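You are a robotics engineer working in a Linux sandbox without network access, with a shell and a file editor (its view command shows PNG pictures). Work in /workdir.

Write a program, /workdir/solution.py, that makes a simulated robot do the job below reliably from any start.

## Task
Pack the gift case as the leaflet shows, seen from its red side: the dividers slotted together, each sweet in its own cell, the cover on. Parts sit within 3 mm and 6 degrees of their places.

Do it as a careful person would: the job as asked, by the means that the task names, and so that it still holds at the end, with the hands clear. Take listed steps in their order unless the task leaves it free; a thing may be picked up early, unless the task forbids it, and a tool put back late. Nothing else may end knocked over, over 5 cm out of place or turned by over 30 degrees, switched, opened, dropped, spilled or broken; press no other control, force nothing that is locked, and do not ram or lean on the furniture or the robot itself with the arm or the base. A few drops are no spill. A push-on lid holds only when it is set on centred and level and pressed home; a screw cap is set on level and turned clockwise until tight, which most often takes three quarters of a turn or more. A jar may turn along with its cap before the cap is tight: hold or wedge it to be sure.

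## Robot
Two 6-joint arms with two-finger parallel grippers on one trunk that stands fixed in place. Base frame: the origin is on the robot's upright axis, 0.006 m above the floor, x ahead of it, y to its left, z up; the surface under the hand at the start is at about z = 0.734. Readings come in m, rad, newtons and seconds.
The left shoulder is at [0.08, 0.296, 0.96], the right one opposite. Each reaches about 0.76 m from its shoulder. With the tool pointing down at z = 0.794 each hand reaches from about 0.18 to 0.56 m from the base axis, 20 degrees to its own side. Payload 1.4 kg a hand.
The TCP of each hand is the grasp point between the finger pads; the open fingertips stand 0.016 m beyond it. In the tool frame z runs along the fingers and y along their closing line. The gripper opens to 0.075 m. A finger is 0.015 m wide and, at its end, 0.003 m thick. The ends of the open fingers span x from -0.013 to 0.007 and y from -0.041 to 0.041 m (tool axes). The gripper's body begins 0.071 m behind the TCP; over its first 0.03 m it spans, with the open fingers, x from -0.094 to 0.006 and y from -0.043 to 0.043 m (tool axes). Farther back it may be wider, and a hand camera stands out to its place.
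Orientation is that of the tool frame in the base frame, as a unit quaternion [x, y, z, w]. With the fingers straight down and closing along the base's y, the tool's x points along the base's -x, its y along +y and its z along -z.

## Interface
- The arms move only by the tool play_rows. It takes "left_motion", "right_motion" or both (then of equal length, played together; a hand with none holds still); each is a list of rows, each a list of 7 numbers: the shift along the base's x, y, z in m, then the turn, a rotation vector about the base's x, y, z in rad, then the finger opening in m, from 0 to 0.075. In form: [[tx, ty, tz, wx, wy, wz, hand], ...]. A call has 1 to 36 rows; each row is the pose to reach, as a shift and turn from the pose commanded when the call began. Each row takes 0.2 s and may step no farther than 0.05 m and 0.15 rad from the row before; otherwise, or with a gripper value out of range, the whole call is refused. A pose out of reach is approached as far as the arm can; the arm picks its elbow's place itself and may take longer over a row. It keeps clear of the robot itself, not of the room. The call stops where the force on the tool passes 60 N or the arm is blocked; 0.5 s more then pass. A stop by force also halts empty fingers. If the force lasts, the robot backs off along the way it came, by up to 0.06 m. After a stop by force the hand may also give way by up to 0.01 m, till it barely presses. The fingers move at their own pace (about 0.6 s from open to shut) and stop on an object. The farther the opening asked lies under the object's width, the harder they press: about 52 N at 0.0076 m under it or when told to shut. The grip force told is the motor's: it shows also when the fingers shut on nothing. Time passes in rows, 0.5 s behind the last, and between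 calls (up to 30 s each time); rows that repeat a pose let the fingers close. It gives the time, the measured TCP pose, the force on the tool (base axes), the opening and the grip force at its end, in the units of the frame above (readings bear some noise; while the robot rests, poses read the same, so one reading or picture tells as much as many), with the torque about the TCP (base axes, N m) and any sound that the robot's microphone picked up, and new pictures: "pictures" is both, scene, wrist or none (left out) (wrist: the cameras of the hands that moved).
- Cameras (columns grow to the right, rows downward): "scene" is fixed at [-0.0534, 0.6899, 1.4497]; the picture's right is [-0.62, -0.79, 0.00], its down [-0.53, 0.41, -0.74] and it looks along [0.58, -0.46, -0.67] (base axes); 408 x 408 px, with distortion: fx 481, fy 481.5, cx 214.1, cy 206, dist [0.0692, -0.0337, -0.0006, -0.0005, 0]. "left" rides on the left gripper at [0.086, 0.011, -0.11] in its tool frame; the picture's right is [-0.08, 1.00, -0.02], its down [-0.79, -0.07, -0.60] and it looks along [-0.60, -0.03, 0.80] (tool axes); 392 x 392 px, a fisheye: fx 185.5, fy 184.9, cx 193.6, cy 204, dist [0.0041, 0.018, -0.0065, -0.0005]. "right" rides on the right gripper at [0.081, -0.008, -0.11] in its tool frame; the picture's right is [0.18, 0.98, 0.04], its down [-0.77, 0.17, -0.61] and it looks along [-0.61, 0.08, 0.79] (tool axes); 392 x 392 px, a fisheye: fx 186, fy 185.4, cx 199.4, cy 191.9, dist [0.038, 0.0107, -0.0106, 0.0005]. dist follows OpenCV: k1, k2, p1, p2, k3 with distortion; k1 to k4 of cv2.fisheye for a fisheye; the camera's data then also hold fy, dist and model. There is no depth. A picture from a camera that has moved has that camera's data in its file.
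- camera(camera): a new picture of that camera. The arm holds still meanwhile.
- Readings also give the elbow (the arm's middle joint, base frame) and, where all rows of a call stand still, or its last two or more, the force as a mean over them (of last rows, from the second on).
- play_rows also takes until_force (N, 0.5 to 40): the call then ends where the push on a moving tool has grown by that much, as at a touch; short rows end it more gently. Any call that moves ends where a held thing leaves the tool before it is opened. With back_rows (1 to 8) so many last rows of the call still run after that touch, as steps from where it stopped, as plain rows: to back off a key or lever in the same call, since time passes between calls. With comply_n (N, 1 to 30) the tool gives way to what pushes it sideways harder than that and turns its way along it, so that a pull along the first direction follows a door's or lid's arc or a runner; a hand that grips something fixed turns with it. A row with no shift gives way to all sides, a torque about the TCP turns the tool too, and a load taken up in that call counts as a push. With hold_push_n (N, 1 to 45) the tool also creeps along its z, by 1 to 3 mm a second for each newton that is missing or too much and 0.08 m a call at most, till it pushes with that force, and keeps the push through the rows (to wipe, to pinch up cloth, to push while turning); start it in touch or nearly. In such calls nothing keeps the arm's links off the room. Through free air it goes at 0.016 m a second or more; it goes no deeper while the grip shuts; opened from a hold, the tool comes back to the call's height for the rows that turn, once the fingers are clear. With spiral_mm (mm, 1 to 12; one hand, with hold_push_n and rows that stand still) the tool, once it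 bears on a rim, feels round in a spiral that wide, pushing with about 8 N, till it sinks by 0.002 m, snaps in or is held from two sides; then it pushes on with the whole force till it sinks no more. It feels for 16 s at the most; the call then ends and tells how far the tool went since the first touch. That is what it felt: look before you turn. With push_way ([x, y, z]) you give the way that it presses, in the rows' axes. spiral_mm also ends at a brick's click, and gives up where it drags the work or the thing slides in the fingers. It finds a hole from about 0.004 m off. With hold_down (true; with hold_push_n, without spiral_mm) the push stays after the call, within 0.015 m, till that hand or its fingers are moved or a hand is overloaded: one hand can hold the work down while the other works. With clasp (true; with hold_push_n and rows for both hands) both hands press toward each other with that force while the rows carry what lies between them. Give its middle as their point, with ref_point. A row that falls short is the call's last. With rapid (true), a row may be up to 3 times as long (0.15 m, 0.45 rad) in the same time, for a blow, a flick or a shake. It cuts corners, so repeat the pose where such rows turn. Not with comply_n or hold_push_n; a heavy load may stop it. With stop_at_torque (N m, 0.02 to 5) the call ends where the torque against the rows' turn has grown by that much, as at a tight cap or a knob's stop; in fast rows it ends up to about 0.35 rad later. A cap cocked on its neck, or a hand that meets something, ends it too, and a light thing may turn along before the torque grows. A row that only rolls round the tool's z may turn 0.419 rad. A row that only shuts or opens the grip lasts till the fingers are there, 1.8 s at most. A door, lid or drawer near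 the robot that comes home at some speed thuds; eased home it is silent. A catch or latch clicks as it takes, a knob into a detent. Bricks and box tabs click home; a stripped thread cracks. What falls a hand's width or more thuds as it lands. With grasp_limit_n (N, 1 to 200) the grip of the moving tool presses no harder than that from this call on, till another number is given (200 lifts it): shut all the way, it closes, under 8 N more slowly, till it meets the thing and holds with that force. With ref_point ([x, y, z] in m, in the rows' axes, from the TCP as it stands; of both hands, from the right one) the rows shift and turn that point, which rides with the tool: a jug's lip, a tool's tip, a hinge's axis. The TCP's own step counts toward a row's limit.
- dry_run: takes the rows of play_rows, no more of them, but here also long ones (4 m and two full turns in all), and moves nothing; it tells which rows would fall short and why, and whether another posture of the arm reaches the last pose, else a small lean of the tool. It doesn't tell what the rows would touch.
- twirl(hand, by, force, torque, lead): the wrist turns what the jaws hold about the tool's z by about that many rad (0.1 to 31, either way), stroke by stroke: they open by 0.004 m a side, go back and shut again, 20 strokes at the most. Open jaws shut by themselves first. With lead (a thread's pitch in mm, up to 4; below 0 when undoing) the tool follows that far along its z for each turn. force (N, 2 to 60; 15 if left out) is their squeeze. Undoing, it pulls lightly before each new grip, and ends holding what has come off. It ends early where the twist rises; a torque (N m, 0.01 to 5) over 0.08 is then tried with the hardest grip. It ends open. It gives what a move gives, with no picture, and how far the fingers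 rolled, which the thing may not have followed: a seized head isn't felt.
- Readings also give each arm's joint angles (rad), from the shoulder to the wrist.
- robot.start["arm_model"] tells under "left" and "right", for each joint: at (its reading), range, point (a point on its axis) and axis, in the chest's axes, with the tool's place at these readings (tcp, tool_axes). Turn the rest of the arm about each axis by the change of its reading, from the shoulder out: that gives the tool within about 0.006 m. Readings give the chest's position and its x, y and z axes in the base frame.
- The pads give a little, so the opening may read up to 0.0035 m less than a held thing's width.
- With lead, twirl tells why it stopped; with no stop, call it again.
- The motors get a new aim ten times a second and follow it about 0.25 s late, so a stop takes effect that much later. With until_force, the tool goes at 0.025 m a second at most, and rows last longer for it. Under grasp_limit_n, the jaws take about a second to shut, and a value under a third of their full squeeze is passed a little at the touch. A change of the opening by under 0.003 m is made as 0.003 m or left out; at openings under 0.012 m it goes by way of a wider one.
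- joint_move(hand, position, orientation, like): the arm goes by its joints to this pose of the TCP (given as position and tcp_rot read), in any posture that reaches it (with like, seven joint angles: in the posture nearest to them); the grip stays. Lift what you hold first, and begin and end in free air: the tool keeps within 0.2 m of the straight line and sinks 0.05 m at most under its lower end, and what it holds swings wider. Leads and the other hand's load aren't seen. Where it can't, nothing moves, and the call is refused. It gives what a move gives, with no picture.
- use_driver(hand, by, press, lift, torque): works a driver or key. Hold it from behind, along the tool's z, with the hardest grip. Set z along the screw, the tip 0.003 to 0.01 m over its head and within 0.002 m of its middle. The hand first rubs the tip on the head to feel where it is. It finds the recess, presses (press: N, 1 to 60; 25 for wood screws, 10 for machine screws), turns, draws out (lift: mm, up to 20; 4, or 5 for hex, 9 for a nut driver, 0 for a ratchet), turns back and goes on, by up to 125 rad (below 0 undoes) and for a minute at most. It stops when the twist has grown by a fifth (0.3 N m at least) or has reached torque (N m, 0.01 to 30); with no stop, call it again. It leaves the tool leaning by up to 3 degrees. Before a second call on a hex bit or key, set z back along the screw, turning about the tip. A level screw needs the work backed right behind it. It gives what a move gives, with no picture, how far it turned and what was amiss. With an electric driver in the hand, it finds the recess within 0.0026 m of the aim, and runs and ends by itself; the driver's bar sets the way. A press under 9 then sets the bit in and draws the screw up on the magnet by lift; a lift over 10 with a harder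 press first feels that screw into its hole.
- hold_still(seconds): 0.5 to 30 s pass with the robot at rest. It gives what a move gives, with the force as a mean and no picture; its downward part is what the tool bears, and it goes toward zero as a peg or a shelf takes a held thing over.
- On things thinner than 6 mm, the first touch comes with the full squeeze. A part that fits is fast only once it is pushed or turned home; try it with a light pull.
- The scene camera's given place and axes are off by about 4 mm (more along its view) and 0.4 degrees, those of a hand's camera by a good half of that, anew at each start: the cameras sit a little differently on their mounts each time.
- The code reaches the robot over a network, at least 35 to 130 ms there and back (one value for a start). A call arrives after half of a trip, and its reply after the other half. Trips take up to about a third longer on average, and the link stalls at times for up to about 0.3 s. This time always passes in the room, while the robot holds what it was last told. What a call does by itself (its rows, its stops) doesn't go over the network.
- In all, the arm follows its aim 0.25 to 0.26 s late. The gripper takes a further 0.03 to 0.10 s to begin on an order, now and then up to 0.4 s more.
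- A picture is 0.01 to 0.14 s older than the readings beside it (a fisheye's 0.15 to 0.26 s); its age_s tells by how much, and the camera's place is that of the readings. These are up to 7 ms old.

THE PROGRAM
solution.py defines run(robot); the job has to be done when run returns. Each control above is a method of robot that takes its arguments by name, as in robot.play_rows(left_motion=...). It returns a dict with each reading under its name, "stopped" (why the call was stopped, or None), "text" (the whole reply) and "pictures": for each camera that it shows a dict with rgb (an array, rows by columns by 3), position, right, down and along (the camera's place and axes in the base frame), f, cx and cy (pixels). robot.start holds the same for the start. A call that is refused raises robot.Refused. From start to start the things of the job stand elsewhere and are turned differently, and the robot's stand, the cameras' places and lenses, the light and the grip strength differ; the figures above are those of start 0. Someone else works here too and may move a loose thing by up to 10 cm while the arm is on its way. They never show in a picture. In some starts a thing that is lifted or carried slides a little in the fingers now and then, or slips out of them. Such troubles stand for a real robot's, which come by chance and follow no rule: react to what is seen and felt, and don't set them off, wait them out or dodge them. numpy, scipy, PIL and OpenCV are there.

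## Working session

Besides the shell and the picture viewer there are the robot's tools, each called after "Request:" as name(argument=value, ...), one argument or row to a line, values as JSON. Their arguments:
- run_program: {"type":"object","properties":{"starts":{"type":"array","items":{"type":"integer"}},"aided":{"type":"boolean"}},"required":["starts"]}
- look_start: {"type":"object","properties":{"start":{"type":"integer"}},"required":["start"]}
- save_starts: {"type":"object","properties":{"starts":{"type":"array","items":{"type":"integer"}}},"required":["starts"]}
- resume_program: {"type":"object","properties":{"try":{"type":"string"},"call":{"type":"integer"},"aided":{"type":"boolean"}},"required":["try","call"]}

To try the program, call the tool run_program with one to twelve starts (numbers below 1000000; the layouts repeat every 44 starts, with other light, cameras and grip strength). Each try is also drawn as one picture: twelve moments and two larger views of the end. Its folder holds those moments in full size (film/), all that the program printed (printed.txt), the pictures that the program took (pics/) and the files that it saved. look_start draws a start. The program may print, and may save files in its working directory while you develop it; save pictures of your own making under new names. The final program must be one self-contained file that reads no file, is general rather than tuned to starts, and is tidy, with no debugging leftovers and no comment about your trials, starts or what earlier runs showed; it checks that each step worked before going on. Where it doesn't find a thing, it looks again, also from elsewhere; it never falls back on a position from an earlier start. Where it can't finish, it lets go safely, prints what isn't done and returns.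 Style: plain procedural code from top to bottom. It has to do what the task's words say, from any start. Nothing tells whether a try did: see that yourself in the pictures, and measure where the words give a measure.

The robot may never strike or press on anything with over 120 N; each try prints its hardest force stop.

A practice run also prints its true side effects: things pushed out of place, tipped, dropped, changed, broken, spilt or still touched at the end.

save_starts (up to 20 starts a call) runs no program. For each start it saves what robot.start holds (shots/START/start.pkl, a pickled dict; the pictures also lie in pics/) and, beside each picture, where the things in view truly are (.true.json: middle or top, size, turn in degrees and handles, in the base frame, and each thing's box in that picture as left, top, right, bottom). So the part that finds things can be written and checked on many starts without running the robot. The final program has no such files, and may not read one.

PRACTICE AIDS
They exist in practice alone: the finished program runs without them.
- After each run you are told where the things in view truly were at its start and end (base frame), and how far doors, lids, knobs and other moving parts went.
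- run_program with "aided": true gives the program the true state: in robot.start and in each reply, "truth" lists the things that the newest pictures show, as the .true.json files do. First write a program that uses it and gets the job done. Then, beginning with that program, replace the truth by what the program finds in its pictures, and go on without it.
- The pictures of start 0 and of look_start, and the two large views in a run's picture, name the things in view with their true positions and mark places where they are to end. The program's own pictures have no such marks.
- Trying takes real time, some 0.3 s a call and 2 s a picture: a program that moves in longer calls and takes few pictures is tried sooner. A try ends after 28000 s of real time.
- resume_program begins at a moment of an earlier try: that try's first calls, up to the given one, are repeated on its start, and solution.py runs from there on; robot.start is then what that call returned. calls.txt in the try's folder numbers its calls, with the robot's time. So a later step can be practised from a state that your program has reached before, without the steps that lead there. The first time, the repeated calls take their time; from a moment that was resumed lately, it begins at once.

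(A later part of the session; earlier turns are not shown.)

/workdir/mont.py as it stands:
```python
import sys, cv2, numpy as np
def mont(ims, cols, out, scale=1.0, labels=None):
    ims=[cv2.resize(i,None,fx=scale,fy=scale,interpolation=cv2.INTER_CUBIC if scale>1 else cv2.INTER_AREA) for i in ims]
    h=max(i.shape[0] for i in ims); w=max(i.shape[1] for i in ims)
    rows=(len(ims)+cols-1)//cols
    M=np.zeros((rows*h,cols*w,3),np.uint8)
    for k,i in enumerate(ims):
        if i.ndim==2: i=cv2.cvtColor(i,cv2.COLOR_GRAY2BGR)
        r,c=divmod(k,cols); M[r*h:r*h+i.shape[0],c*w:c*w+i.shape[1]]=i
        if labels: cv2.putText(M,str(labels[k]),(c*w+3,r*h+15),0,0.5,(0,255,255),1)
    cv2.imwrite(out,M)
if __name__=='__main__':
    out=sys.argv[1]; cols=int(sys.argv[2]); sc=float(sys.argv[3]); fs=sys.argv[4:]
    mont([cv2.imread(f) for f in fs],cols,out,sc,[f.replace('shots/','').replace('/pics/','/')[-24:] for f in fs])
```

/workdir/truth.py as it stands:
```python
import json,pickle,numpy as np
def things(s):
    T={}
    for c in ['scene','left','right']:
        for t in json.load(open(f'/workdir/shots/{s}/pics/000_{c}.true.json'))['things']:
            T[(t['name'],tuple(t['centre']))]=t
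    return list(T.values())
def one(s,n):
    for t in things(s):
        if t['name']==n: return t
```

```bash
cd /workdir && cat brief.sh seg.sh; ./brief.sh 048_start17 20 180 | cut -c1-220 | head -120
```

```text
#!/bin/bash
# brief.sh run from to [width]: log without moves (but with stops)
awk -v a=$2 -v b=$3 '{n=substr($1,2)+0} n>=a && n<=b' runs/$1/dbg.txt | grep -vE " mv .* w [-0-9.e]+ [-0-9.]+ *$" | sed -E "s/ lag .* F / F /; s/  +/ /g; s/\[ /[/g; s/ \]/]/g; s/\('(green|gold )', \[[-0-9, ]+1[56]\], 0\),? ?//g; s/([0-9]\.[0-9])[0-9]([] ])/\1\2/2g" | cut -c1-${4:-130}
#!/bin/bash
# seg.sh run from to [width]
awk -v a=$2 -v b=$3 '{n=substr($1,2)+0} n>=a && n<=b' runs/$1/dbg.txt | sed -E "s/  +/ /g; s/\[ /[/g; s/\('(green|gold )', \[[-0-9, ]+\], 0\),? ?//g" | cut -c1-${4:-190}
[21] fit case 0.05 469 [-3.0 -5.3 -1.5 -0.2 -0.2 0.6]
[25] fit case 0.13 548 [-12.6 1.9 5.0 0.8 -0.5 1.3]
[27] fit case 0.12 517 [-15.7 -1.8 6.5 0.2 -0.4 1.5]
[29] fit case 0.05 397 [-14.9 11.8 -6.1 0.7 -0.5 0.5]
[31] card 0.6921 [12 13 10 13 14 11 10 11 12]
[31] sweet 10 0.8453 [18.88 9.4]
[31] sweet 10 0.8116 [-96.29 -62.3]
[31] sweet 11 0.8632 [-54.75 0.]
[31] sweet 11 0.8246 [-30.21 -77.4]
[31] sweet 12 0.9231 [0. -28.32]
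[31] sweet 12 0.8782 [79.29 -88.7]
[31] sweet 13 0.8744 [-26.43 52.8]
[31] sweet 13 0.8141 [75.52 -18.8]
[31] sweet 14 0.7945 [26.43 -120.8]
[31] STEP green divider
[31] plan right 4.396 [55.12 0. 25.5 -0. -165.0 -0.] [0. 0. 0. 0.]
[33] find rack 0.8352 0.2874 -0.185 -0.03491
[33] fit rack 0.99 134 [-0.4 -1.7 -2.7 -1.4 1.5 -4.2]
[33] slots {0: 4, 1: 4, 2: 5, 3: 5}
[33] plan right 4.735 [54.65 0. 25.3 -0. -165.0 -0.] [0. 0. 0. 0.]
[35] fit rack 0.93 438 [-1.0 0.2 1.3 0.1 -0.1 0.1]
[37] fit rack 0.86 431 [-0.8 0.1 -0.4 0.3 0.2 -0.0]
[41] fit rack 0.94 302 [-0.0 0.1 0.5 0.0 -0.0 0.0]
[47] fit held 0.85 194 [-0.4 0.3 0.0 -0.2 0.0 -0.4]
[47] fit case 0.17 414 [-18.6 -4.5 2.4 -0.0 0.4 2.4]
[47] try
[48] off [-5. 0. 0. 22.58 34.5] [0 0 0 0 0] 0 [-7.1 -2.6 -1.4 24.3 35.4]
[49] now [-5. 0. 0. 22.58 34.5] [0 0 0 0 0] 0.1215 [-6.0 1.2 1.4 22.2 33.3]
[52] now [-4.58 0.8 0.4 10.1 25.1]
[53] off [0. 0. 0. 10.58 24.5] [0. 1.8 0.6 0. 0.] 0.1215 [7.9 3.1 1.8 13.0 23.8]
[54] now [0. 0. 0. 10.58 24.5] [0. 1.8 0.6 0. 0.] -0.02749 [8.5 0.4 -0.7 16.0 26.3]
[55] now [-5. 0. 0. 22.58 34.5] [0 0 0 0 0] -0.02749 [-1.0 1.5 0.5 19.4 30.3]
[58] now [-5.97 -1.7 -1.0 8.6 25.9]
[59] now [0. 0. 0. 8.08 24.5] [0. 1.8 0.6 0. 0.] -0.02749 [8.5 0.9 0.0 12.7 25.4]
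[60] now [-5. 0. 0. 22.58 34.5] [0 0 0 0 0] -0.02749 [-1.6 1.1 0.1 19.0 31.8]
[64] now [-5.3 0.43 0.7 3.7 23.7]
[65] now [0. 0. 0. 5.58 24.5] [0. 1.8 0.6 0. 0.] -0.02749 [9.7 2.0 1.0 7.3 22.7]
[65] result False []
[67] fit held 0.88 193 [-0.0 0.3 0.0 -0.2 0.0 -0.3]
[67] fit case 0.17 404 [-18.2 -5.2 1.9 -0.0 0.4 2.4]
[67] try
[68] now [-5. 0. 0. 22.58 34.5] [0 0 0 0 0] 0 [-7.1 -1.1 -1.1 24.2 35.4]
[72] now [-4.39 -1.1 -1.5 10.0 25.8]
[73] now [0. 0. 0. 10.58 24.5] [0. 1.8 0.6 0. 0.] 0 [8.8 1.2 0.1 14.4 24.6]
[74] now [-5. 0. 0. 22.58 34.5] [0 0 0 0 0] 0 [0.3 0.9 0.0 18.1 29.5]
[78] now [-5.09 -0.2 -0.2 8.7 26.3]
[79] now [0. 0. 0. 8.08 24.5] [0. 1.8 0.6 0. 0.] 0 [9.7 1.0 0.3 11.4 24.3]
[80] off [-5. 0. 0. 22.58 34.5] [0 0 0 0 0] 0 [-1.7 2.5 1.5 17.7 30.5]
[81] off [-5. 0. 0. 22.58 34.5] [0 0 0 0 0] -0.1219 [-4.1 -1.8 -1.7 20.8 33.3]
[82] off [-5. 0. 0. 22.58 34.5] [0 0 0 0 0] -0.01305 [-4.5 2.4 2.3 16.7 29.4]
[83] off [-5. 0. 0. 22.58 34.5] [0 0 0 0 0] -0.156 [-4.0 -3.9 -3.8 24.5 37.0]
[84] off [-5. 0. 0. 22.58 34.5] [0 0 0 0 0] 0.0788 [-4.9 1.9 1.8 20.0 32.7]
[85] now [-5. 0. 0. 22.58 34.5] [0 0 0 0 0] -0.0335 [-5.0 -1.2 -1.1 22.3 34.9]
[87] now [-5.8 -0.11 0.7 5.0 24.7]
[88] now [0. 0. 0. 5.58 24.5] [0. 1.8 0.6 0. 0.] -0.0335 [9.1 0.6 -0.0 10.3 26.0]
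[88] result False []
[90] fit held 0.87 194 [0.0 0.3 0.0 -0.2 0.0 -0.3]
[90] fit case 0.18 402 [-17.9 -7.9 2.7 -0.1 0.5 2.4]
[90] try
[91] off [-5. 0. 0. 22.58 34.5] [0 0 0 0 0] 0 [-7.4 -2.1 -1.7 24.7 35.6]
[92] now [-5. 0. 0. 22.58 34.5] [0 0 0 0 0] 0.1189 [-4.8 1.7 1.1 22.9 34.7]
[96] now [-3.59 -2.4 -3. 13.7 28.6]
[97] off [0. 0. 0. 10.58 24.5] [0. 1.8 0.6 0. 0.] 0.1189 [8.0 3.9 3.0 12.0 22.6]
[98] now [0. 0. 0. 10.58 24.5] [0. 1.8 0.6 0. 0.] -0.09113 [8.8 -1.0 -1.7 16.3 26.5]
[99] now [-5. 0. 0. 22.58 34.5] [0 0 0 0 0] -0.09113 [-0.4 -1.2 -1.3 22.8 34.1]
[103] now [-5.15 0.0 0.1 8.5 25.9]
[104] now [0. 0. 0. 8.08 24.5] [0. 1.8 0.6 0. 0.] -0.09113 [9.1 0.1 -0.2 12.7 25.5]
[105] now [-5. 0. 0. 22.58 34.5] [0 0 0 0 0] -0.09113 [-1.7 -0.1 -0.8 17.8 30.2]
[109] now [-5.19 0.8 0.7 4.2 24.1]
[110] now [0. 0. 0. 5.58 24.5] [0. 1.8 0.6 0. 0.] -0.09113 [8.8 -0.7 -1.1 9.0 24.6]
[110] result False []
[112] fit held 0.91 194 [-0.0 0.3 0.0 -0.2 0.0 -0.4]
[112] fit case 0.17 413 [-18.8 -1.1 2.1 -0.0 0.4 2.4]
[112] try
[113] now [-5. 0. 0. 22.58 34.5] [0 0 0 0 0] 0 [-6.9 -1.1 -0.5 24.8 35.6]
[117] now [-4.97 -0.4 -0.1 11.0 25.7]
[118] now [0. 0. 0. 10.58 24.5] [0. 1.8 0.6 0. 0.] 0 [6.7 1.5 1.1 13. 23.5]
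[119] off [0.5 0. 0. 10.58 16.5] [0. 0. 1.8 0. 0.] 0 [7.8 5.7 3.6 4.8 9.9]
[120] now [0.5 0. 0. 10.58 16.5] [0. 0. 1.8 0. 0.] -0.2814 [6.3 -0.8 -1.6 9. 13.6]
[120] result True []
[121] off [0. 0. 0. 4.31 4.3] [0. 0. 0. 0. 0.] -0.2814 [-3.2 -2.8 -1.2 -3.0 1.3]
[122] now [0. 0. 0. 4.31 4.3] [0. 0. 0. 0. 0.] -0.1568 [-3.3 -0.9 -0.7 -3.2 0.1]
[127] fit case 0.15 433 [-21.8 5.7 4.5 -0.1 0.6 2.2]
[127] fit held 0.91 249 [0.3 5.9 -2.9 1.9 0.2 -0.1]
[127] inspect 0.9116 [0.31 5.9 -2.9 1.9 0.2 -0.1] []
[129] fit case 0.04 503 [-9.9 -5.2 1.3 0.0 0.0 1.5]
[129] fit held 0.57 281 [-0.1 0.5 -2.2 0.3 -0.7 -0.1]
[129] inspect 0.5694 [0.18 6.5 -5.2 2.2 -0.4 -0.2] []
[129] plan right 5.01 [55.1 0. 24.6 -0. -160.0 -0.] [0. 0. 0. 0.]
[131] fit case 0.25 349 [-33.3 -17.0 -0.0 0.0 0.3 2.2]
[133] fit case 0.09 512 [-21.4 -4.0 1.8 -0.0 0.2 1.9]
[133] fit held 0.94 246 [0.2 7.8 -5.9 2.0 1.5 0.2]
[133] inspect 0.9431 [0.28 7.8 -5.9 2.0 1.5 0.2] []
[135] fit case 0.08 479 [-18.9 -13.8 -1.6 0.0 -0.2 2.5]
[135] fit held 0.7 280 [2.67 -0.2 0.1 -0.7 -1.9 -0.2]
[135] inspect 0.6964 [2.95 7.5 -5.9 1.2 -0.4 -0.1] []
[135] plan right 5.837 [55.12 0. 24.6 -0. -160.0 -0.] [0. 0. 0. 0.]
[137] fit case 0.24 398 [-32.2 -3.7 2.2 0.0 0.7 1.9]
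[139] fit case 0.17 386 [-26.8 1.9 2.0 -0.0 0.4 1.8]
[139] fit held 0.91 248 [-0.1 6.7 1.9 2.7 -1.0 -0.4]
[139] inspect 0.9073 [-0.18 6.7 1.9 2.6 -1. -0.4] []
[141] fit case 0.05 473 [-7.5 -4.5 1.1 0.1 0.0 2.0]
[141] fit held 0.6 282 [-0.47 1.0 -8.2 -1.0 0.4 0.0]
[141] inspect 0.6028 [-0.5 8.2 -6.19 1.6 -0.5 -0.4] []
[141] plan right 5.531 [55.12 0. 24.6 -0. -160.0 -0.] [0. 0. 0. 0.]
[143] fit case 0.23 420 [-31.9 -3.9 2.6 0.0 0.7 2.3]
[145] fit case 0.17 390 [-21.8 6.0 4.8 -0.1 0.6 2.3]
[145] fit held 0.91 250 [0.2 6.0 -2.8 2.1 0.7 0.0]
[145] inspect 0.912 [0.2 6.06 -2.8 2.0 0.7 0.0] []
[147] fit case 0.06 476 [-5.9 -5.4 2.1 0.1 0.1 1.8]
[147] fit held 0.6 280 [-0.27 0.3 -2.8 -0.4 -1.0 -0.1]
[147] inspect 0.5964 [-0.12 6.5 -5.6 1.6 -0.2 -0.1] []
[147] plan right 5.442 [55.12 0. 24.6 -0. -160.0 -0.] [0. 0. 0. 0.]
[149] fit case 0.23 423 [-31.8 -6.5 2.9 0.0 0.7 2.3]
[151] fit case 0.1 505 [-20.33 -4.6 0.8 0.0 0.0 1.7]
[151] fit held 0.88 246 [0.2 6.0 -3.5 2.1 -0.1 -0.2]
[151] inspect 0.8821 [0.21 6.0 -3.5 2.1 -0.1 -0.2] []
[153] fit case 0.05 508 [-6.3 -1.6 2.9 0.1 0.3 2.5]
[153] fit held 0.67 279 [2.5 0.0 -1.0 -0.6 -0.4 -0.0]
[153] inspect 0.6667 [2.76 6.1 -4.6 1.4 -0.5 -0.3] []
```

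```bash
cd /workdir; ./brief.sh 048_start17 0 30 200 | head -40; cat src/40_estimate.py
```

```text
[0] STEP finding the parts
[14] mount 1 [0.71 0.9 1.8 -0.0 0.0 -0.0]
[14] mount 1 [-0.02 -0.5 -7.5 0.0 0. -0.0]
[14] find case 0.3673 0.468 -0.032 -0.08727
[14] find case 0.3537 0.808 -0.164 -0.08727
[14] find case 0.5605 0.624 -0.208 -3.142
[14] fit case 0.03 346 [14.1 13.5 -14.1 0.3 -1.7 -2.2]
[14] find case 0.5031 0.808 -0.196 0
[14] fit case 0.23 262 [-19.5 -20.9 20.6 1.7 -1.4 1.5]
[14] find case 0.482 0.624 -0.22 -3.142
[14] fit case 0.15 275 [-3.8 -5.6 -22.1 -0.2 -1.2 -1.7]
[14] find case 0.3699 0.812 -0.192 0
[14] find case 0.558 0.828 -0.228 0
[14] fit case 0.14 256 [13.0 -14.0 -8.5 -0.6 0.1 -2.2]
[14] find case 0.5423 0.644 -0.208 -3.142
[14] fit case 0.22 311 [2.6 5.3 -15.9 0.0 -1.4 -1.5]
[14] find case 0.569 0.796 -0.18 -0.08727
[14] fit case 0.07 102 [1.3 6.3 -2.7 0.4 -0.2 0.4]
[14] find case 0.5183 0.612 -0.168 3.054
[14] fit case 0.45 108 [-21.0 19.9 -33.5 -0.6 -0.6 1.1]
[17] fit case 0.05 473 [-5.5 0.8 -4.7 0.0 0.0 0.1]
[19] fit case 0.06 458 [-2.8 -7.0 -1.5 0.1 -0.0 -0.0]
[21] fit case 0.05 469 [-3.0 -5.3 -1.5 -0.2 -0.2 0.6]
[25] fit case 0.13 548 [-12.6 1.9 5.0 0.8 -0.5 1.3]
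[27] fit case 0.12 517 [-15.7 -1.8 6.5 0.2 -0.4 1.5]
[29] fit case 0.05 397 [-14.9 11.8 -6.1 0.7 -0.5 0.5]
# ---------------------------------------------------------------- one Kalman filter for the arms' errors and the things' places

# Each arm has 18 entries: the misplacement of its base, its joints' offsets, and their passing play and flex.
# Each thing has 4: x, y, height over the table and heading. "item" is the sweet or cover that is being worked on.
HANDS = ("left", "right")
SLOT = {"left": 0, "right": 18, "size": 36, "table": 37, "case": 38, "rack": 42, "item": 46}
BACKLASH = np.array([0.125, 0, 0, 0, 0.05, 0]) * DEG
SLACK = np.array([0.08, 0.08, 0.12, 0.2, 0.12, 0.12]) * DEG
WORKPLACE = shift(0.5, 0, 0.734)


def begin(robot):
    """The record of all that is known about the robot and the job."""
    start = robot.start
    arm_spread = np.r_[np.array([7, 7, 5]) * MM, np.array([0.4, 0.5, 0.3, 0.4, 0.5, 0.5, 2, 1.5, 3]) * DEG, SLACK]
    job = {"robot": robot, "state": np.zeros(50), "doubt": np.diag(np.r_[arm_spread, arm_spread, 0.05, 0.01, np.zeros(12)] ** 2)}
    job["state"][[SLOT["size"], SLOT["table"]]] = 1, WORKPLACE[2, 3]
    for hand in HANDS:
        links, tool = arm_links(start, hand), read_pose(start, hand)
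        job[hand] = {"links": links, "aim": tool, "synced": True, "joints": joints_for(links, tool)[0],
                     "opening": 0.075, "width": start[hand + "_grip_width"], "holding": False, "load": [],
                     "mount": inverse(tool) @ camera_pose(start["pictures"][hand])}
    return job


def read_pose(reply, hand):
    return pose(Rotation.from_quat(reply[hand + "_tcp_rot"]).as_matrix(), reply[hand + "_position"])


def note_readings(job, reply):
    """Takes in new readings; the farther an arm has moved, the less is known of its play and flex."""
    for hand in HANDS:
        arm, k = job[hand], SLOT[hand] + 12 + np.arange(6)
        joints = joints_for(arm["links"], read_pose(reply, hand))[0]
        moved = joints - arm["joints"]
        arm.update(joints=joints, width=reply[hand + "_grip_width"], squeeze=reply[hand + "_gripper_force"])
        kept = np.exp(-np.linalg.norm(moved) / 0.8 - np.abs(moved) / (0.3 * DEG) * (BACKLASH > 0))
        play = np.clip(job["state"][k] - moved, np.minimum(-BACKLASH, kept * job["state"][k]), np.maximum(BACKLASH, kept * job["state"][k]))
        job["state"][k] = np.where(BACKLASH > 0, play, kept * job["state"][k])
        job["doubt"][k] *= kept[:, None]
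        job["doubt"][:, k] *= kept
        job["doubt"][k, k] += (1 - kept ** 2) * SLACK ** 2


def suppose(job, thing, place, spread):
    """Forgets where a thing was, and starts anew from a rough place."""
    k = SLOT[thing] + np.arange(4)
    job["state"][k] = place
    job["doubt"][k] = job["doubt"][:, k] = 0
    job["doubt"][k, k] = np.square(spread)


def place_of(job, thing):
    return job["state"][SLOT[thing]:SLOT[thing] + 4].copy()


def mm(job):
    """The length in m of one mm of the shapes."""
    return job["state"][SLOT["size"]] * MM


def thing_pose(job, thing, state=None):
    state = job["state"] if state is None else state
    x, y, z, yaw = state.T[SLOT[thing]:SLOT[thing] + 4]
    return shift(x, y, z + state.T[SLOT["table"]]) @ spin("z", yaw)


def on(job, thing, T):
    """A pose given in a thing's own axes and mm, in the base frame."""
    return thing_pose(job, thing) @ pose(T[..., :3, :3], T[..., :3, 3] * mm(job))


def within(job, thing, T):
    """A pose given in the base frame, in a thing's own axes and mm."""
    T = inverse(thing_pose(job, thing)) @ T
    return pose(T[:3, :3], T[:3, 3] / mm(job))


def arm_errors(state, hand):
    own = state[..., SLOT[hand]:SLOT[hand] + 18]
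    return WORKPLACE @ from_six(own) @ inverse(WORKPLACE), own[..., 6:12] + own[..., 12:]


def tool_pose(job, hand, joints=None, state=None):
    """Where the tool truly is at these joint readings."""
    base, offsets = arm_errors(job["state"] if state is None else state, hand)
    return base @ tool_at(job[hand]["links"], (job[hand]["joints"] if joints is None else joints) + offsets)


def joints_at(job, hand, T):
    """The joint readings at which the tool truly has this pose, and the room left there."""
    links = job[hand]["links"]
    base, offsets = arm_errors(job["state"], hand)
    q, room = joints_for(links, inverse(base) @ T)
    q = q - offsets
    return q, np.minimum(room, 0.2 * np.minimum(q - links["low"], links["high"] - q).min(-1))


def eye_pose(job, view, state=None):
    return tool_pose(job, view["hand"], view["joints"], state) @ job[view["hand"]]["mount"]


def pixels(job, view, points):
    return project(view, carry(inverse(eye_pose(job, view)), points))


def locate(job, view, thing, model, least=0.35):
    """Fits a thing's model to the newest view and, if it is found there, corrects the estimates."""
    states = job["state"] + 1e-5 * np.eye(len(job["state"]) + 1, len(job["state"]), -1)
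    seen = inverse(eye_pose(job, view, states)) @ thing_pose(job, thing, states)
    seen[:, :3, 3] /= states[:, [SLOT["size"]]]
    H = to_six(inverse(seen[0]) @ seen[1:]).T / 1e-5
    doubt = H @ job["doubt"] @ H.T + depth_doubt(model, seen[0])
    stiffness, loose = (np.linalg.inv(doubt + np.linalg.inv(leeway(a * MM, b * DEG))) for a, b in ((0.25, 0.1), (1.2, 0.3)))
    fit = fit_pose(view, model, seen[0], loose)
    DEBUG(job, view, fit, seen[0], thing)
    found = fit["share"] >= least and (model["around"] != CLUTTER or shows_colour(view, model, fit["pose"]))
    if found:
        gain, left = job["doubt"] @ H.T @ stiffness, np.linalg.inv(stiffness + fit["information"])
        learnt = np.linalg.inv(stiffness) - left
        job["state"] += gain @ left @ (loose + fit["information"]) @ to_six(inverse(seen[0]) @ fit["pose"])
        job["doubt"] -= gain @ (learnt + learnt.T) / 2 @ gain.T
    return found
```

View /workdir/runs/048_start17/film.png

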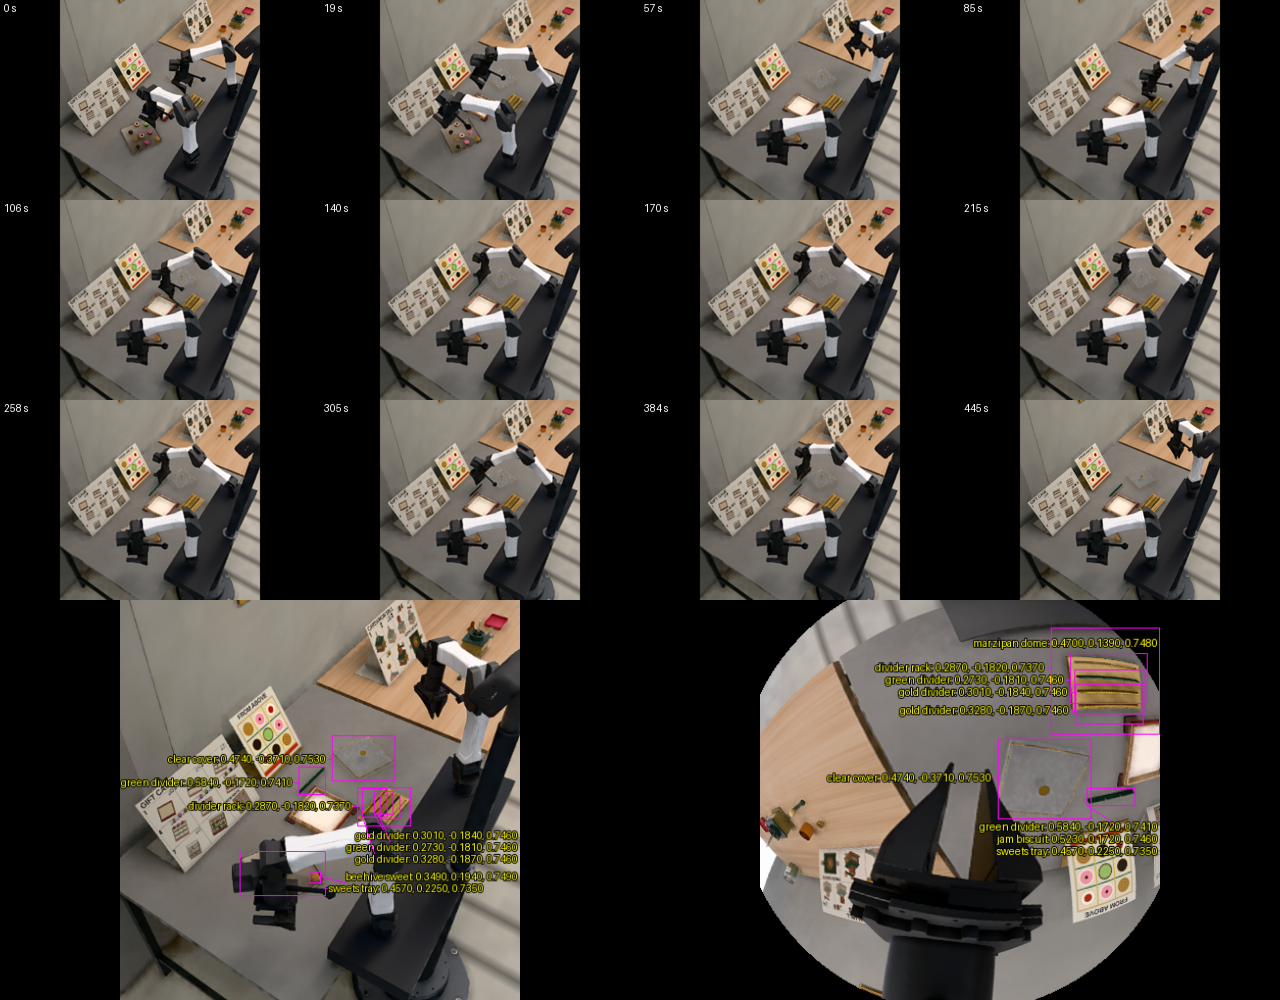

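```bash
cd /workdir; cat show.py | head -50; python3 show.py 048_start17 3 1 raw full 4 6 8 10 12 14; cat dev.py | head -80; cat t35.py | head -60
```

```text
"show.py RUN cols scale [crop] calls...: overlays"
import sys,pickle,glob,cv2,numpy as np
from mont import mont
from vis0 import draw
def load(run):
    run=sorted(glob.glob(f'/workdir/runs/{run}'))[-1]; L=pickle.load(open(run+'/log.pkl','rb'))
    F=sorted([f for f in glob.glob(run+'/pics/*.png') if '/000_' not in f and 'scene' not in f],key=lambda f:int(f.split('/')[-1].split('_')[0]))
    for l,f in zip(L,F): l['file']=f
    return L
def pict(l): return dict(l['view'],rgb=cv2.imread(l['file'])[...,::-1].copy())
if __name__=='__main__':
    L=load(sys.argv[1]); cols=int(sys.argv[2]); sc=float(sys.argv[3]); a=sys.argv[4:]; raw='raw' in a; full='full' in a; a=[x for x in a if x not in('raw','full')]
    sel=[l for l in L if any((int(x.split('-')[0])<=l['call']<=int(x.split('-')[-1])) for x in a)]; ims=[]
    for l in sel:
        F=[] if raw else l['fits']
        im=draw(pict(l),[np.concatenate([f[1][~f[2]] for f in F]),np.concatenate([f[1][f[2]] for f in F])] if F else [],sc)
        ims.append(im if full else im[:int(250*sc),int(30*sc):int(362*sc)])
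    mont(ims,cols,'v/a.png',1,[f"{l['call']} {l['who']}" for l in sel])
import glob,pickle,sys,time
for f in sorted(glob.glob('/workdir/src/[0-9]*.py')): exec(compile(open(f).read(),f,'exec'))
from mont import mont
from vis0 import draw
import truth as TR
def DEBUG(job,*a):
    if isinstance(a[0],str): print(*a)
np.set_printoptions(precision=3,suppress=True,linewidth=200)
def rd(r,h): return pose(Rotation.from_quat(r[h+'_tcp_rot']).as_matrix(),r[h+'_position'])
def six(T):
    x=to_six(T); return np.r_[x[:3]*1000,np.degrees(x[3:])].round(2)
SC=[0.9571,0.9341,0.9761,0.9617,1.0319,1.069,1.0237,1.0637,0.9329,1.0431,0.9376,1.0615,1.0421,1.0503,0.9457,1.0236,0.9888,0.9281,0.9271,1.0584,0.9296,1.069,1.0428,0.9534,1.0373,0.9841,0.9406,0.9434,0.9816,0.9608,0.9764,1.0319,0.9728,1.032,1.0468,0.9279,0.969,1.0434,1.056,0.9691,1.0299,0.9483,1.0616,0.9457]
def true_pose(t): return shift(t['centre'][0],t['centre'][1],t['foot_top_z'][0])@spin('z',(t['yaw']+90)*DEG)
def overlay(view,fit,sc=2):
    if 'edges' not in fit: return draw(view,[],sc)
    e=fit['edges']; uv=project(view,carry(fit['pose'],e['points'])); return draw(view,[uv[fit['near']<=0.2],uv[fit['near']>0.2]],sc)
def point_jac(builder,g,size,spacing=4.0):
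    "model and d points / d g (by nearest neighbour on a small change)"
    from scipy.spatial import cKDTree
    m=make_model(builder(g),spacing,AROUND); J=[]
    for k in range(len(g)):
        h=np.array(g,float); h[k]+=0.03
        P=make_model(builder(h),spacing,AROUND)['points']; d,i=cKDTree(P).query(m['points'])
        J.append(np.where(d[:,None]<1e-4,(P[i]-m['points'])/0.03,0))
    return m,np.stack(J,-1),cKDTree(m['points'])
def bundle(builder,g,sig,views,reaches=(4,3,2,2,2),spacing=4.0,st=leeway(0.01,0.1)):
    "views: list of [view,T,size(,T0)]"
    g=np.array(g,float); g0=g.copy(); n=len(g)
    for reach in reaches:
        cache={}; H=np.diag(1/np.array(sig,float)**2); b=H@(g-g0); allm=[]
        for V in views:
            v,T,size=V[:3]; T0=V[3] if len(V)>3 else T
            if size not in cache: cache[size]=point_jac(builder,g,size,spacing)
            m,JG,tree=cache[size]
            e=visible_edges(v,m,T); e=chosen(e,e['alone']); J=edge_slopes(v,e,T); place,merit=edge_candidates(v,e,T,reach,2); pr=to_six(inverse(T)@T0)
            x=settle(np.zeros((1,6)),J,place,merit,st,pr,[reach*0.4]*5)[0][0]; V[1]=T@from_six(x)
            miss=(J@x)[:,None]-place; near=merit*np.exp(-0.5*(miss/(reach*0.4))**2); k=near.argmax(1); i=np.arange(len(k)); miss=miss[i,k]; w=near[i,k]/(near[i,k]+0.3)*0.1/(reach*0.2)**2
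            J=np.c_[np.einsum('ni,nig->ng',J[:,:3],JG[tree.query(e['points'])[1]]),J]
            A=J.T@(J*w[:,None]); c=J.T@(w*miss); K=A[:n,n:]@np.linalg.inv(A[n:,n:]+st)
            H+=A[:n,:n]-K@A[n:,:n]; b+=c[:n]-K@(c[n:]+st@(x-pr)); allm.append(miss[near[i,k]>0.1])
        g-=1.2*np.linalg.solve(H,b)
    print(g.round(2),np.median(abs(np.concatenate(allm))).round(3),"sd",np.sqrt(np.diag(np.linalg.inv(H))).round(2))
    return g
def load_views(run,h=None):
    S,LOG=pickle.load(open(f'/workdir/runs/{run}/log.pkl','rb')); out=[]
    for l in LOG:
        if l[1]=='scene' or (h and l[1]!=h): continue
        p=l[2]['pictures'][l[1]]; M=inverse(rd(l[3],l[1]))@camera_pose(p)
        v=prepare(p,M,l[3][l[1]+'_grip_width']); v.update(M=M,C=camera_pose(p),hand=l[1],log=l); out.append(v)
    return out
def rectify(v,T,o,a,b,w,h,px):
    "plane o + a*u + b*v in model axes, mm"
    uu,vv=np.meshgrid(np.arange(-w*px,w*px+1)/px,np.arange(-h*px,h*px+1)/px)
    X=(np.array(o)+uu[...,None]*a+vv[...,None]*np.array(b))*MM
    return np.ascontiguousarray(sample(v['rgb'],project(v,carry(T,X)),cv2.INTER_CUBIC)[...,::-1])
import show
def logged(run,who=None):
    "yields (log entry, job after the look's fits (taken from the next entry), view)"
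    L=show.load(run)
    for l,n in zip(L,L[1:]+L[-1:]):
        if who and not who(l): continue
        h=l['view']['hand']; v=prepare(show.pict(l),l['job'][h]['mount'],l['job'][h]['width']); yield l,n['job'],v
KINDS={'bee':BEEHIVE,'pun':PUNCH,'jam':JAM,'rum':RUM,'mar':MARZIPAN}
def true_case(L,upto):
    c=[t for l in L if l['call']<=upto for t in (l['truth'] or []) if t['name']=='gift case'][-1]
    return true_pose(c),c['size'][0]/184
# sweet detector margins: true score (min) vs best false, over saved starts (left view), survey views and spot views
exec(open('dev.py').read())
import os,json,types,copy
def DEBUG(job,*a): pass
def dataset():
    D=[]
    for s in sorted(map(int,os.listdir('shots'))):
        st=pickle.load(open(f'shots/{s}/start.pkl','rb')); job=begin(types.SimpleNamespace(start=st)); h='right' if s%44==25 else 'left'
        job['state'][SLOT['size']]=SC[s%44]; T=json.load(open(f'shots/{s}/pics/000_{h}.true.json'))['things']; T=[t for t in T if t['name'][:3] in KINDS and 'box' in t]
        if not T: continue
        job['state'][SLOT['table']]=T[0]['foot_top_z'][0]-0.004; job['robot']=None
        v=prepare(st['pictures'][h],job[h]['mount'],0.075); v.update(hand=h,joints=job[h]['joints']); E=eye_pose(job,v)
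        def world(t):
            d=E[:3,:3]@rays(v,np.reshape(t['box'],(2,2)).mean(0)[None])[0]; return E[:3,3]+d*(t['centre'][2]-E[2,3])/d[2]
        c=TR.one(s,'gift case')
        if c: job['state'][38:42]=[*(np.array(c['centre'])+np.mean([world(t)-t['centre'] for t in T],0))[:2],0,c['yaw']*DEG]
        D.append((f's{s}',job,[v],[(KINDS[t['name'][:3]],world(t)) for t in T],dict(centre=np.mean([world(t) for t in T],0),reach=0.15)))
    seen=set()
    for run in sorted(glob.glob('runs/0[3-9]*'))[::-1]:
        s=run.split('start')[1]
        if not os.path.exists(run+'/log.pkl') or s in seen: continue
        L=show.load(run[5:])
        if not any(l['who']=='read_order' for l in L): continue
        seen.add(s); V=list(logged(run[5:],lambda l:l['who']=='look_round' and l['call']<16)); job=[l for l in L if l['who']=='read_order'][0]['job']
        T={tuple(t['centre']):t for l,_,_ in V for t in l['truth'] or [] if t['name'][:3] in KINDS}.values()
        D.append((f'r{s}',job,[v for _,_,v in V],[(KINDS[t['name'][:3]],np.array(t['centre'])) for t in T],{}))
        for l,_,v in list(logged(run[5:],lambda l:l['who']=='look_at' and [f[0] for f in l['fits']]==['item'] and len(l['fits'][0][2])<150))[:4]:
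            T=[(KINDS[t['name'][:3]],np.array(t['centre'])) for t in l['truth'] or [] if t['name'][:3] in KINDS]
            if T: D.append((f'v{s}:{l["call"]}',l['job'],[v],T,dict(centre=(eye_pose(l['job'],v)@l['fits'][0][3])[:3,3],reach=0.16)))
    return D
def margins(D,kind):
    R=[]
    for name,job,views,T,where in D:
        P=search(job,views,kind,most=5,**where); mine=[p for k,p in T if k==kind]
        if not mine: continue
        d=np.array([np.linalg.norm(P[:,1:3]-p[:2],axis=1) for p in mine])
        vis=[max(steepness(job,v,p) for v in views)>0.7 and (name[0]=='s' or not in_case(job,p)) and (not where or abs(p-where['centre'])[:2].max()<where['reach']-0.02) for p in mine]
        tr=[max(P[r<0.022,0],default=0) for r,ok in zip(d,vis) if ok]
        if tr: R.append((min(tr),max(P[d.min(0)>0.03,0],default=0),name))
    a=np.array([r[:2] for r in R]); R.sort(key=lambda r:r[0]-max(r[1],0.25))
    print(kind,len(a),'true',np.percentile(a[:,0],[0,2,10,50]).round(2),'false',np.percentile(a[:,1],[50,90,98,100]).round(2),' '.join(f'{n}:{t:.2f}/{f:.2f}' for t,f,n in R[:7]))
if __name__=='__main__':
    D=dataset()
    for k in sys.argv[1:]: margins(D,int(k))
```

```bash
cd /workdir && cat src/30_edges.py; sed -n 1,75p src/20_models.py
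```

```text
# ---------------------------------------------------------------- fitting shapes to the edges in a picture

def prepare(picture, mount=None, opening=0.075):
    """Adds hue, brightness and a mask of the pixels that neither the lens rim nor the hand takes up."""
    view = dict(picture, image=picture["rgb"].astype(np.float32))
    height, width = view["image"].shape[:2]
    hidden = np.zeros((height, width), np.uint8)
    hidden[[0, -1]] = hidden[:, [0, -1]] = 1
    if mount is not None:
        v, u = np.mgrid[:height, :width]
        hidden[np.hypot(u - view["cx"], v - view["cy"]) > LENS_RIM * view["f"]] = 1
        for corners in hand_solids(opening):
            paint(hidden, view, carry(inverse(mount), corners))
    view["free"] = (cv2.dilate(hidden, cv2.getStructuringElement(cv2.MORPH_ELLIPSE, (7, 7))) == 0).astype(np.float32)
    looks = looks_of(cv2.GaussianBlur(view["image"], (0, 0), 0.7))
    plain = looks[(view["free"] > 0) & (looks[..., 2] > 3.7) & (looks[..., 2] < 5.45) & (np.abs(looks[..., :2]).max(2) < 0.45)]
    grey = np.median(plain, 0) if len(plain) else np.array([0, 0, 4.8])
    for reach in (0.12, 0.07, 0.05):
        near = plain[np.linalg.norm((plain - grey)[:, :2], axis=1) < reach]
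        grey = np.median(near, 0) if len(near) else grey
    view["looks"], view["grey"] = (looks - grey).astype(np.float32), grey
    return view


def looks_of(colour):
    """Colours as log(red / green), log(blue / green) and log brightness."""
    return np.log(np.maximum(colour, 0) + 8) @ np.array([[1, 0, 1 / 3], [-1, -1, 1 / 3], [0, 1, 1 / 3]], np.float32)


LENS_RIM = 1.14


def paint(mask, view, corners):
    """Fills the outline of a convex solid, given by its corners in the camera's axes."""
    share = np.linspace(0, 0.5, 4)[:, None, None, None]
    points = (corners[:, None] * (1 - share) + corners[None] * share).reshape(-1, 3)
    outline = cv2.convexHull(project(view, points).astype(np.float32))
    cv2.fillConvexPoly(mask, outline.round().astype(np.int32), 1)


def cast(model, origin, directions):
    """For each ray: how far along it the model is hit, and on what (twice the material, plus 1 if upright)."""
    planes = model["planes"]
    depth = -(planes[..., :3] @ origin + planes[..., 3])
    slope = (directions @ planes[..., :3].reshape(-1, 3).T).reshape(len(directions), *depth.shape) + 1e-15
    t = depth / slope
    entering = np.where(slope < 0, t, -np.inf)
    enter, leave = entering.max(2), np.where(slope > 0, t, np.inf).min(2)
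    enter = np.where((enter < leave) & (enter > 0), enter, np.inf)
    ray, which = np.arange(len(directions)), enter.argmin(1)
    hit = np.isfinite(enter[ray, which])
    upright = planes[which, entering[ray, which].argmax(1), 2] < 0.5
    return enter[ray, which], np.where(hit, 2 * model["materials"][which] + upright, 2 * model["around"])


def visible_edges(view, model, T, apart=1.5):
    """The edge points of a model, at pose T in the camera's axes, that show, with the looks of their two sides."""
    eye = inverse(T)[:3, 3]
    X, tangents = model["points"], model["tangents"]
    keep = sample(view["free"], project(view, carry(T, X))) > 0.99
    keep[keep] = cast(model, eye, X[keep] - eye)[0] > 0.9995
    X, tangents = X[keep], tangents[keep]
    sight = X - eye
    pixel = unit(np.cross(sight, tangents)) * np.linalg.norm(sight, axis=1, keepdims=True) / view["f"]
    faces = np.array([cast(model, eye, sight + k * pixel)[1] for k in (-apart, -0.05, 0.05, apart)])
    same = (np.diff(MATERIALS[np.divmod(faces, 2)], axis=0) == 0).all(2)
    uv = project(view, carry(T, X))
    along = unit(project(view, carry(T, X + 0.1 * MM * tangents)) - uv)
    normal = along[:, ::-1] * [-1, 1]
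    normal *= np.sign(((project(view, carry(T, X + pixel)) - uv) * normal).sum(1, keepdims=True))
    thin = (faces[1:3] // 2 == BAND).any(0) & (faces[[0, 3]] // 2 != BAND).all(0)
    edges = {"points": X, "normal": normal, "thin": thin, "alone": thin | same[0] & same[2], "sides": faces[[0, 3]].T}
    return chosen(edges, ~same[1] & (faces // 2 != OTHER).all(0))


def chosen(edges, keep):
    return {key: value[keep] for key, value in edges.items()}


def profiles(image, uv, normal, offsets):
    along = normal[:, None, ::-1] * [-1, 1]
    line = uv[:, None] + offsets[:, None] * normal[:, None]
    return sum(sample(image, line + k * along, cv2.INTER_CUBIC) for k in (-1.5, -0.5, 0.5, 1.5)) / 4


def edge_candidates(view, edges, T, reach, most):
    """The colour steps (for thin edges, yellow lines) along each normal: their offsets in pixels and how well they suit."""
    uv, normal = project(view, carry(T, edges["points"])), edges["normal"]
    offsets = np.arange(-reach - 2, reach + 2.1, 0.5)
    colour = profiles(view["image"], uv, normal, offsets)
    step = np.linalg.norm(colour[:, 4:-2] - colour[:, 2:-4] + (colour[:, 5:-1] - colour[:, 1:-5]) / 2, axis=2) / 2
    seen, thin = looks_of(colour) - view["grey"], edges["thin"][:, None]
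    step = np.where(thin, (seen[:, :-6, 1] + seen[:, 6:, 1]) / 2 - seen[:, 3:-3, 1], step)
    a, b, c = step[:, :-2], step[:, 1:-1], step[:, 2:]
    place = offsets[4:-4] + 0.5 * np.clip(0.5 * (a - c) / np.minimum(a - 2 * b + c, -1e-9), -1, 1)
    strength = np.where((b >= a) & (b > c) & (b > 0), b, 0) / np.where(thin, 0.04, 2 + 0.07 * colour[:, 4:-4].mean(2))
    before, after = seen[:, 1:-7], seen[:, 7:-1]
    looks, spread = MATERIALS[np.divmod(edges["sides"], 2)], MATERIALS[edges["sides"] // 2, 2]
    change = (looks[:, 1] - looks[:, 0])[:, None]
    weight = change / np.array([0.1, 0.15, 0.3]) ** 2 * (spread.sum(1) < 1.1)[:, None]
    rise = ((after - before) * weight).sum(2) / ((change * weight).sum(2) + 0.5)
    odd = sum((((side - looks[:, None, k]) / spread[:, None, k])[..., :2] ** 2).sum(2)
              for k, side in enumerate((before, after)))
    free = sample(view["free"], uv[:, None] + place[..., None] * normal[:, None])
    merit = strength ** 2 / (1 + strength ** 2) * np.clip((thin | ~weight.any(2)) + rise / 0.5, 0, 1) / (1 + (odd / 6) ** 2) * free
    best = np.argsort(-merit, axis=1)[:, :most]
    return np.take_along_axis(place, best, 1), np.take_along_axis(merit, best, 1)


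def edge_slopes(view, edges, T):
    """How far each edge moves along its normal, in pixels, per shift and turn of the model."""
    P = carry(T, edges["points"])
    uv = project(view, P)
    slope = np.stack([((project(view, P + 1e-5 * T[:3, k]) - uv) * edges["normal"]).sum(1) for k in range(3)], 1) / 1e-5
    return np.c_[slope, np.cross(edges["points"], slope)]


def settle(x, J, place, merit, stiffness, prior, widths):
    """Draws each of many trial motions x toward the edge candidates near it; gives them with their scores."""
    outer = (J[:, :, None] * J[:, None, :]).reshape(len(J), -1)
    place, merit = place.astype(np.float32), merit.astype(np.float32)
    for width in widths:
        miss = place - (x @ J.T).astype(np.float32)[:, :, None]
        near = merit * np.exp(-0.5 * (miss / width) ** 2)
        total = near.sum(2)
        gain = EDGE_WEIGHT / (total + 0.3) / (0.5 * width) ** 2
        information = ((gain * total) @ outer).reshape(len(x), len(prior), len(prior))
        pull = (gain * (near * miss).sum(2)) @ J + (prior - x) @ stiffness
        x = x + np.linalg.solve(information + stiffness, pull[..., None])[..., 0]
    score = 4 * EDGE_WEIGHT * near.max(2).sum(1) - 0.5 * (((x - prior) @ stiffness) * (x - prior)).sum(1)
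    return x, score, information, near.max(2)


EDGE_WEIGHT = 0.1


def leeway(shift_by, turn_by, about=(0, 0, 0)):
    """The weight for a pose that may be off by so much shift, and so much turn about the given point."""
    A = np.eye(6)
    A[:3, 3:] = np.cross(np.eye(3), about).T
    A /= np.r_[np.ones(3) * shift_by, np.ones(3) * turn_by][:, None]
    return A.T @ A


def fit_pose(view, model, expected, stiffness):
    """The model's pose in the camera's axes, how well it is fixed, and the share of its edges that were found."""
    random, T, reach = np.random.default_rng(0), expected, None
    for stage in range(4):
        edges = visible_edges(view, model, T)
        count = len(edges["points"])
        edges = chosen(edges, edges["alone"] if stage == 3 else random.permutation(count)[:200])
        if len(edges["points"]) < 8:
            return {"pose": T, "information": np.zeros((6, 6)), "share": 0.0}
        J, prior = edge_slopes(view, edges, T), to_six(inverse(T) @ expected)
        if stage == 0:
            reach = np.clip(np.ceil(2.5 * np.sqrt((J * np.linalg.solve(stiffness, J.T).T).sum(1).mean())), 6, 36)
        else:
            reach = (0, 10, 7, 2)[stage]
        place, merit = edge_candidates(view, edges, T, reach, 4 if stage < 3 else 2)
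        x, hops = np.zeros((1, 6)), ((reach / 2, 4), (4, 3), (2.5,), ())[stage]
        for hop in hops:
            root = np.linalg.cholesky(np.linalg.inv(stiffness + 6 * J.T @ J / len(J) / hop ** 2))
            x = np.r_[x, x[random.integers(len(x), size=60)] + random.normal(size=(60, 6)) @ root.T]
            x, score, _, _ = settle(x, J, place, merit, stiffness, prior, np.geomspace(max(hop / 2.5, 1), 0.8, 6))
            x = x[np.argsort(-score)[:3]]
        x, _, information, near = settle(x[:1], J, place, merit, stiffness, prior, [0.8] * 3 + [0.6] * 3)
        T = T @ from_six(x[0])
    return {"pose": T, "information": information[0], "share": np.mean(near[0] > 0.2), "edges": edges, "near": near[0]}


def shows_colour(view, model, T):
    """Any clutter may pass for the outline of a sweet, so the colour of its kind has to show within it too."""
    looks = sample(view["looks"], project(view, carry(T, lathe([(5, z) for z in range(12, 25, 2)]) * MM))) * [2, 1, 1]
    hue, brightness = np.split(MATERIALS[model["materials"][0], 0] * [2, 1, 1], [2])
    return (np.percentile(looks[:, :2] @ unit(hue), 85) > min(0.6 * np.linalg.norm(hue), 0.9)
            and np.percentile(looks[:, 2], 25) < brightness[0] + 0.7)


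def depth_doubt(model, T):
    """The outline of a sweet is soft, so its apparent size tells little of how far away it is."""
    sight = np.r_[inverse(T)[:3, 3] - model["points"].mean(0), 0, 0, 0] * 0.025 * (model["around"] == CLUTTER)
    return np.outer(sight, sight)


# ---------------------------------------------------------------- shapes of the parts (mm, at size 1)

TABLE, WOOD, LINING, RED, GREEN, GOLD, RACK, FINGER, ANYTHING, OTHER = range(10)
BEEHIVE, PUNCH, JAM, RUM, MARZIPAN, BISCUIT, SEAL, BAND, CUP, CLUTTER = range(10, 20)

# Looks of each material against the table (see looks_of): on level faces, on upright faces, and how much they vary.
MATERIALS = np.array([[[0.04, -0.06, -0.3], [0.04, -0.06, -0.3], [0.08, 0.14, 0.9]],
                      [[0.18, -0.28, 0.05], [0.26, -0.5, -0.65], [0.1, 0.22, 0.3]],
                      [[0.05, -0.08, 0.0], [0.05, -0.08, 0.0], [0.07, 0.11, 0.3]],
                      [[1.0, -0.2, -0.9], [1.1, -0.3, -1.4], [0.45, 0.35, 0.3]],
                      [[-0.6, -0.28, -0.7], [-0.6, -0.45, -1.5], [0.4, 0.35, 0.3]],
                      [[0.2, -1.0, -0.1], [0.3, -1.5, -1.1], [0.15, 0.6, 0.3]],
                      [[0.27, -0.4, -0.2], [0.35, -0.6, -0.9], [0.16, 0.35, 0.3]],
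                      [[0.0, 0.0, -1.0], [0.0, 0.0, -1.0], [0.3, 0.3, 0.3]],
                      [[0.08, -0.15, 0.0], [0.08, -0.15, 0.0], [0.22, 0.3, 0.7]],
                      [[0.0, 0.0, 0.0], [0.0, 0.0, 0.0], [9, 9, 9]],
                      [[0.37, -0.85, -0.4], [0.37, -0.85, -0.4], [0.27, 1.0, 0.35]],
                      [[0.53, 0.27, 0.1], [0.53, 0.27, 0.1], [0.42, 0.5, 0.45]],
                      [[1.6, 0.3, -0.95], [1.6, 0.3, -0.95], [0.6, 0.5, 0.35]],
                      [[0.37, -0.4, -1.3], [0.37, -0.4, -1.3], [0.32, 0.75, 0.3]],
                      [[-0.22, -0.55, -0.1], [-0.22, -0.55, -0.1], [0.25, 0.7, 0.45]],
                      [[0.08, -0.12, 0.3], [0.08, -0.12, 0.3], [0.2, 0.2, 0.3]],
                      [[0.17, -1.2, -0.65], [0.17, -1.2, -0.65], [0.1, 0.6, 0.3]],
                      [[0.13, -0.6, -0.2], [0.13, -0.6, -0.2], [0.12, 0.5, 0.5]],
                      [[0.2, -0.3, -0.5], [0.2, -0.3, -0.5], [1.1, 1.1, 1.1]],
                      [[0.0, -0.3, -0.5], [0.0, -0.3, -0.5], [1.1, 1.1, 1.1]]])

CASE_INNER, CASE_OUTER, CASE_FLOOR, CASE_STEP, CASE_TOP = 82.9, 92.0, 5.8, 18.3, 27.1
CELL = 56.2
DIVIDER_LENGTH = {GREEN: 169.5, GOLD: 164.0, OTHER: 176.0}
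DIVIDER_HEIGHT, DIVIDER_THICKNESS, NOTCH = 20.2, 3.0, 4.0
DIVIDER_SEATS = [(GREEN, shift(CELL / 2, 0, CASE_FLOOR) @ spin("z", np.pi / 2)),
                 (GREEN, shift(-CELL / 2, 0, CASE_FLOOR) @ spin("z", np.pi / 2)),
                 (GOLD, shift(0, CELL / 2, CASE_FLOOR)), (GOLD, shift(0, -CELL / 2, CASE_FLOOR))]
TRAY_FLOOR, SWEET_RADIUS, SWEET_HEIGHT = 4.0, 17.9, 30.0
COVER_PLATE, COVER_TOP, KNOB, COVER_SEAT = 27.3, 47.3, 13.0, 19.2
RACK_SIZE, RACK_SLOTS, RACK_SEAT = (112.5, 201.0, 12.0), (-45.2, -15.1, 15.1, 45.2), 6.0
FINGERTIP = 16 * MM


def box(x, y, z):
    return np.array([[a, b, c] for a in x for b in y for c in z], float)


def lathe(profile, sides=16):
    """Corners of the round solid with this profile of radii and heights."""
    angles = np.arange(sides) * 2 * np.pi / sides
    return np.array([[r * np.cos(a), r * np.sin(a), z] for r, z in profile for a in angles])


def make_model(solids, spacing=4.0, around=TABLE):
    """Bounding planes and edge points of convex solids, each given as its corners and its material."""
    planes, points, tangents = [], [], []
    for corners, material in solids:
        sides = np.unique(ConvexHull(corners).equations.round(5), axis=0)
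        planes.append(sides * [1, 1, 1, MM])
        touches = (np.abs(corners @ sides[:, :3].T + sides[:, 3]) < 0.01).astype(int)
        for i, j in zip(*np.nonzero(np.triu(touches @ touches.T >= 2, 1))):
            edge = corners[j] - corners[i]
            count = int(np.linalg.norm(edge) / spacing) + 1 if material not in (ANYTHING, OTHER, CLUTTER) else 0
            points.append(corners[i] + (np.arange(count)[:, None] + 0.5) / max(count, 1) * edge)
            tangents.append(np.tile(unit(edge), (count, 1)))
    most = max(map(len, planes))
    points, first = np.unique(np.concatenate(points).round(3), axis=0, return_index=True)
    return {"planes": np.array([np.resize(p, (most, 4)) for p in planes]),
            "materials": np.array([material for _, material in solids]), "around": around,
            "points": points * MM, "tangents": np.concatenate(tangents)[first]}


def placed(solids, T):
    """The solids moved by a pose whose shift is in mm."""
    return [(carry(T, corners), material) for corners, material in solids]


def mitred_walls(profile, materials):
```

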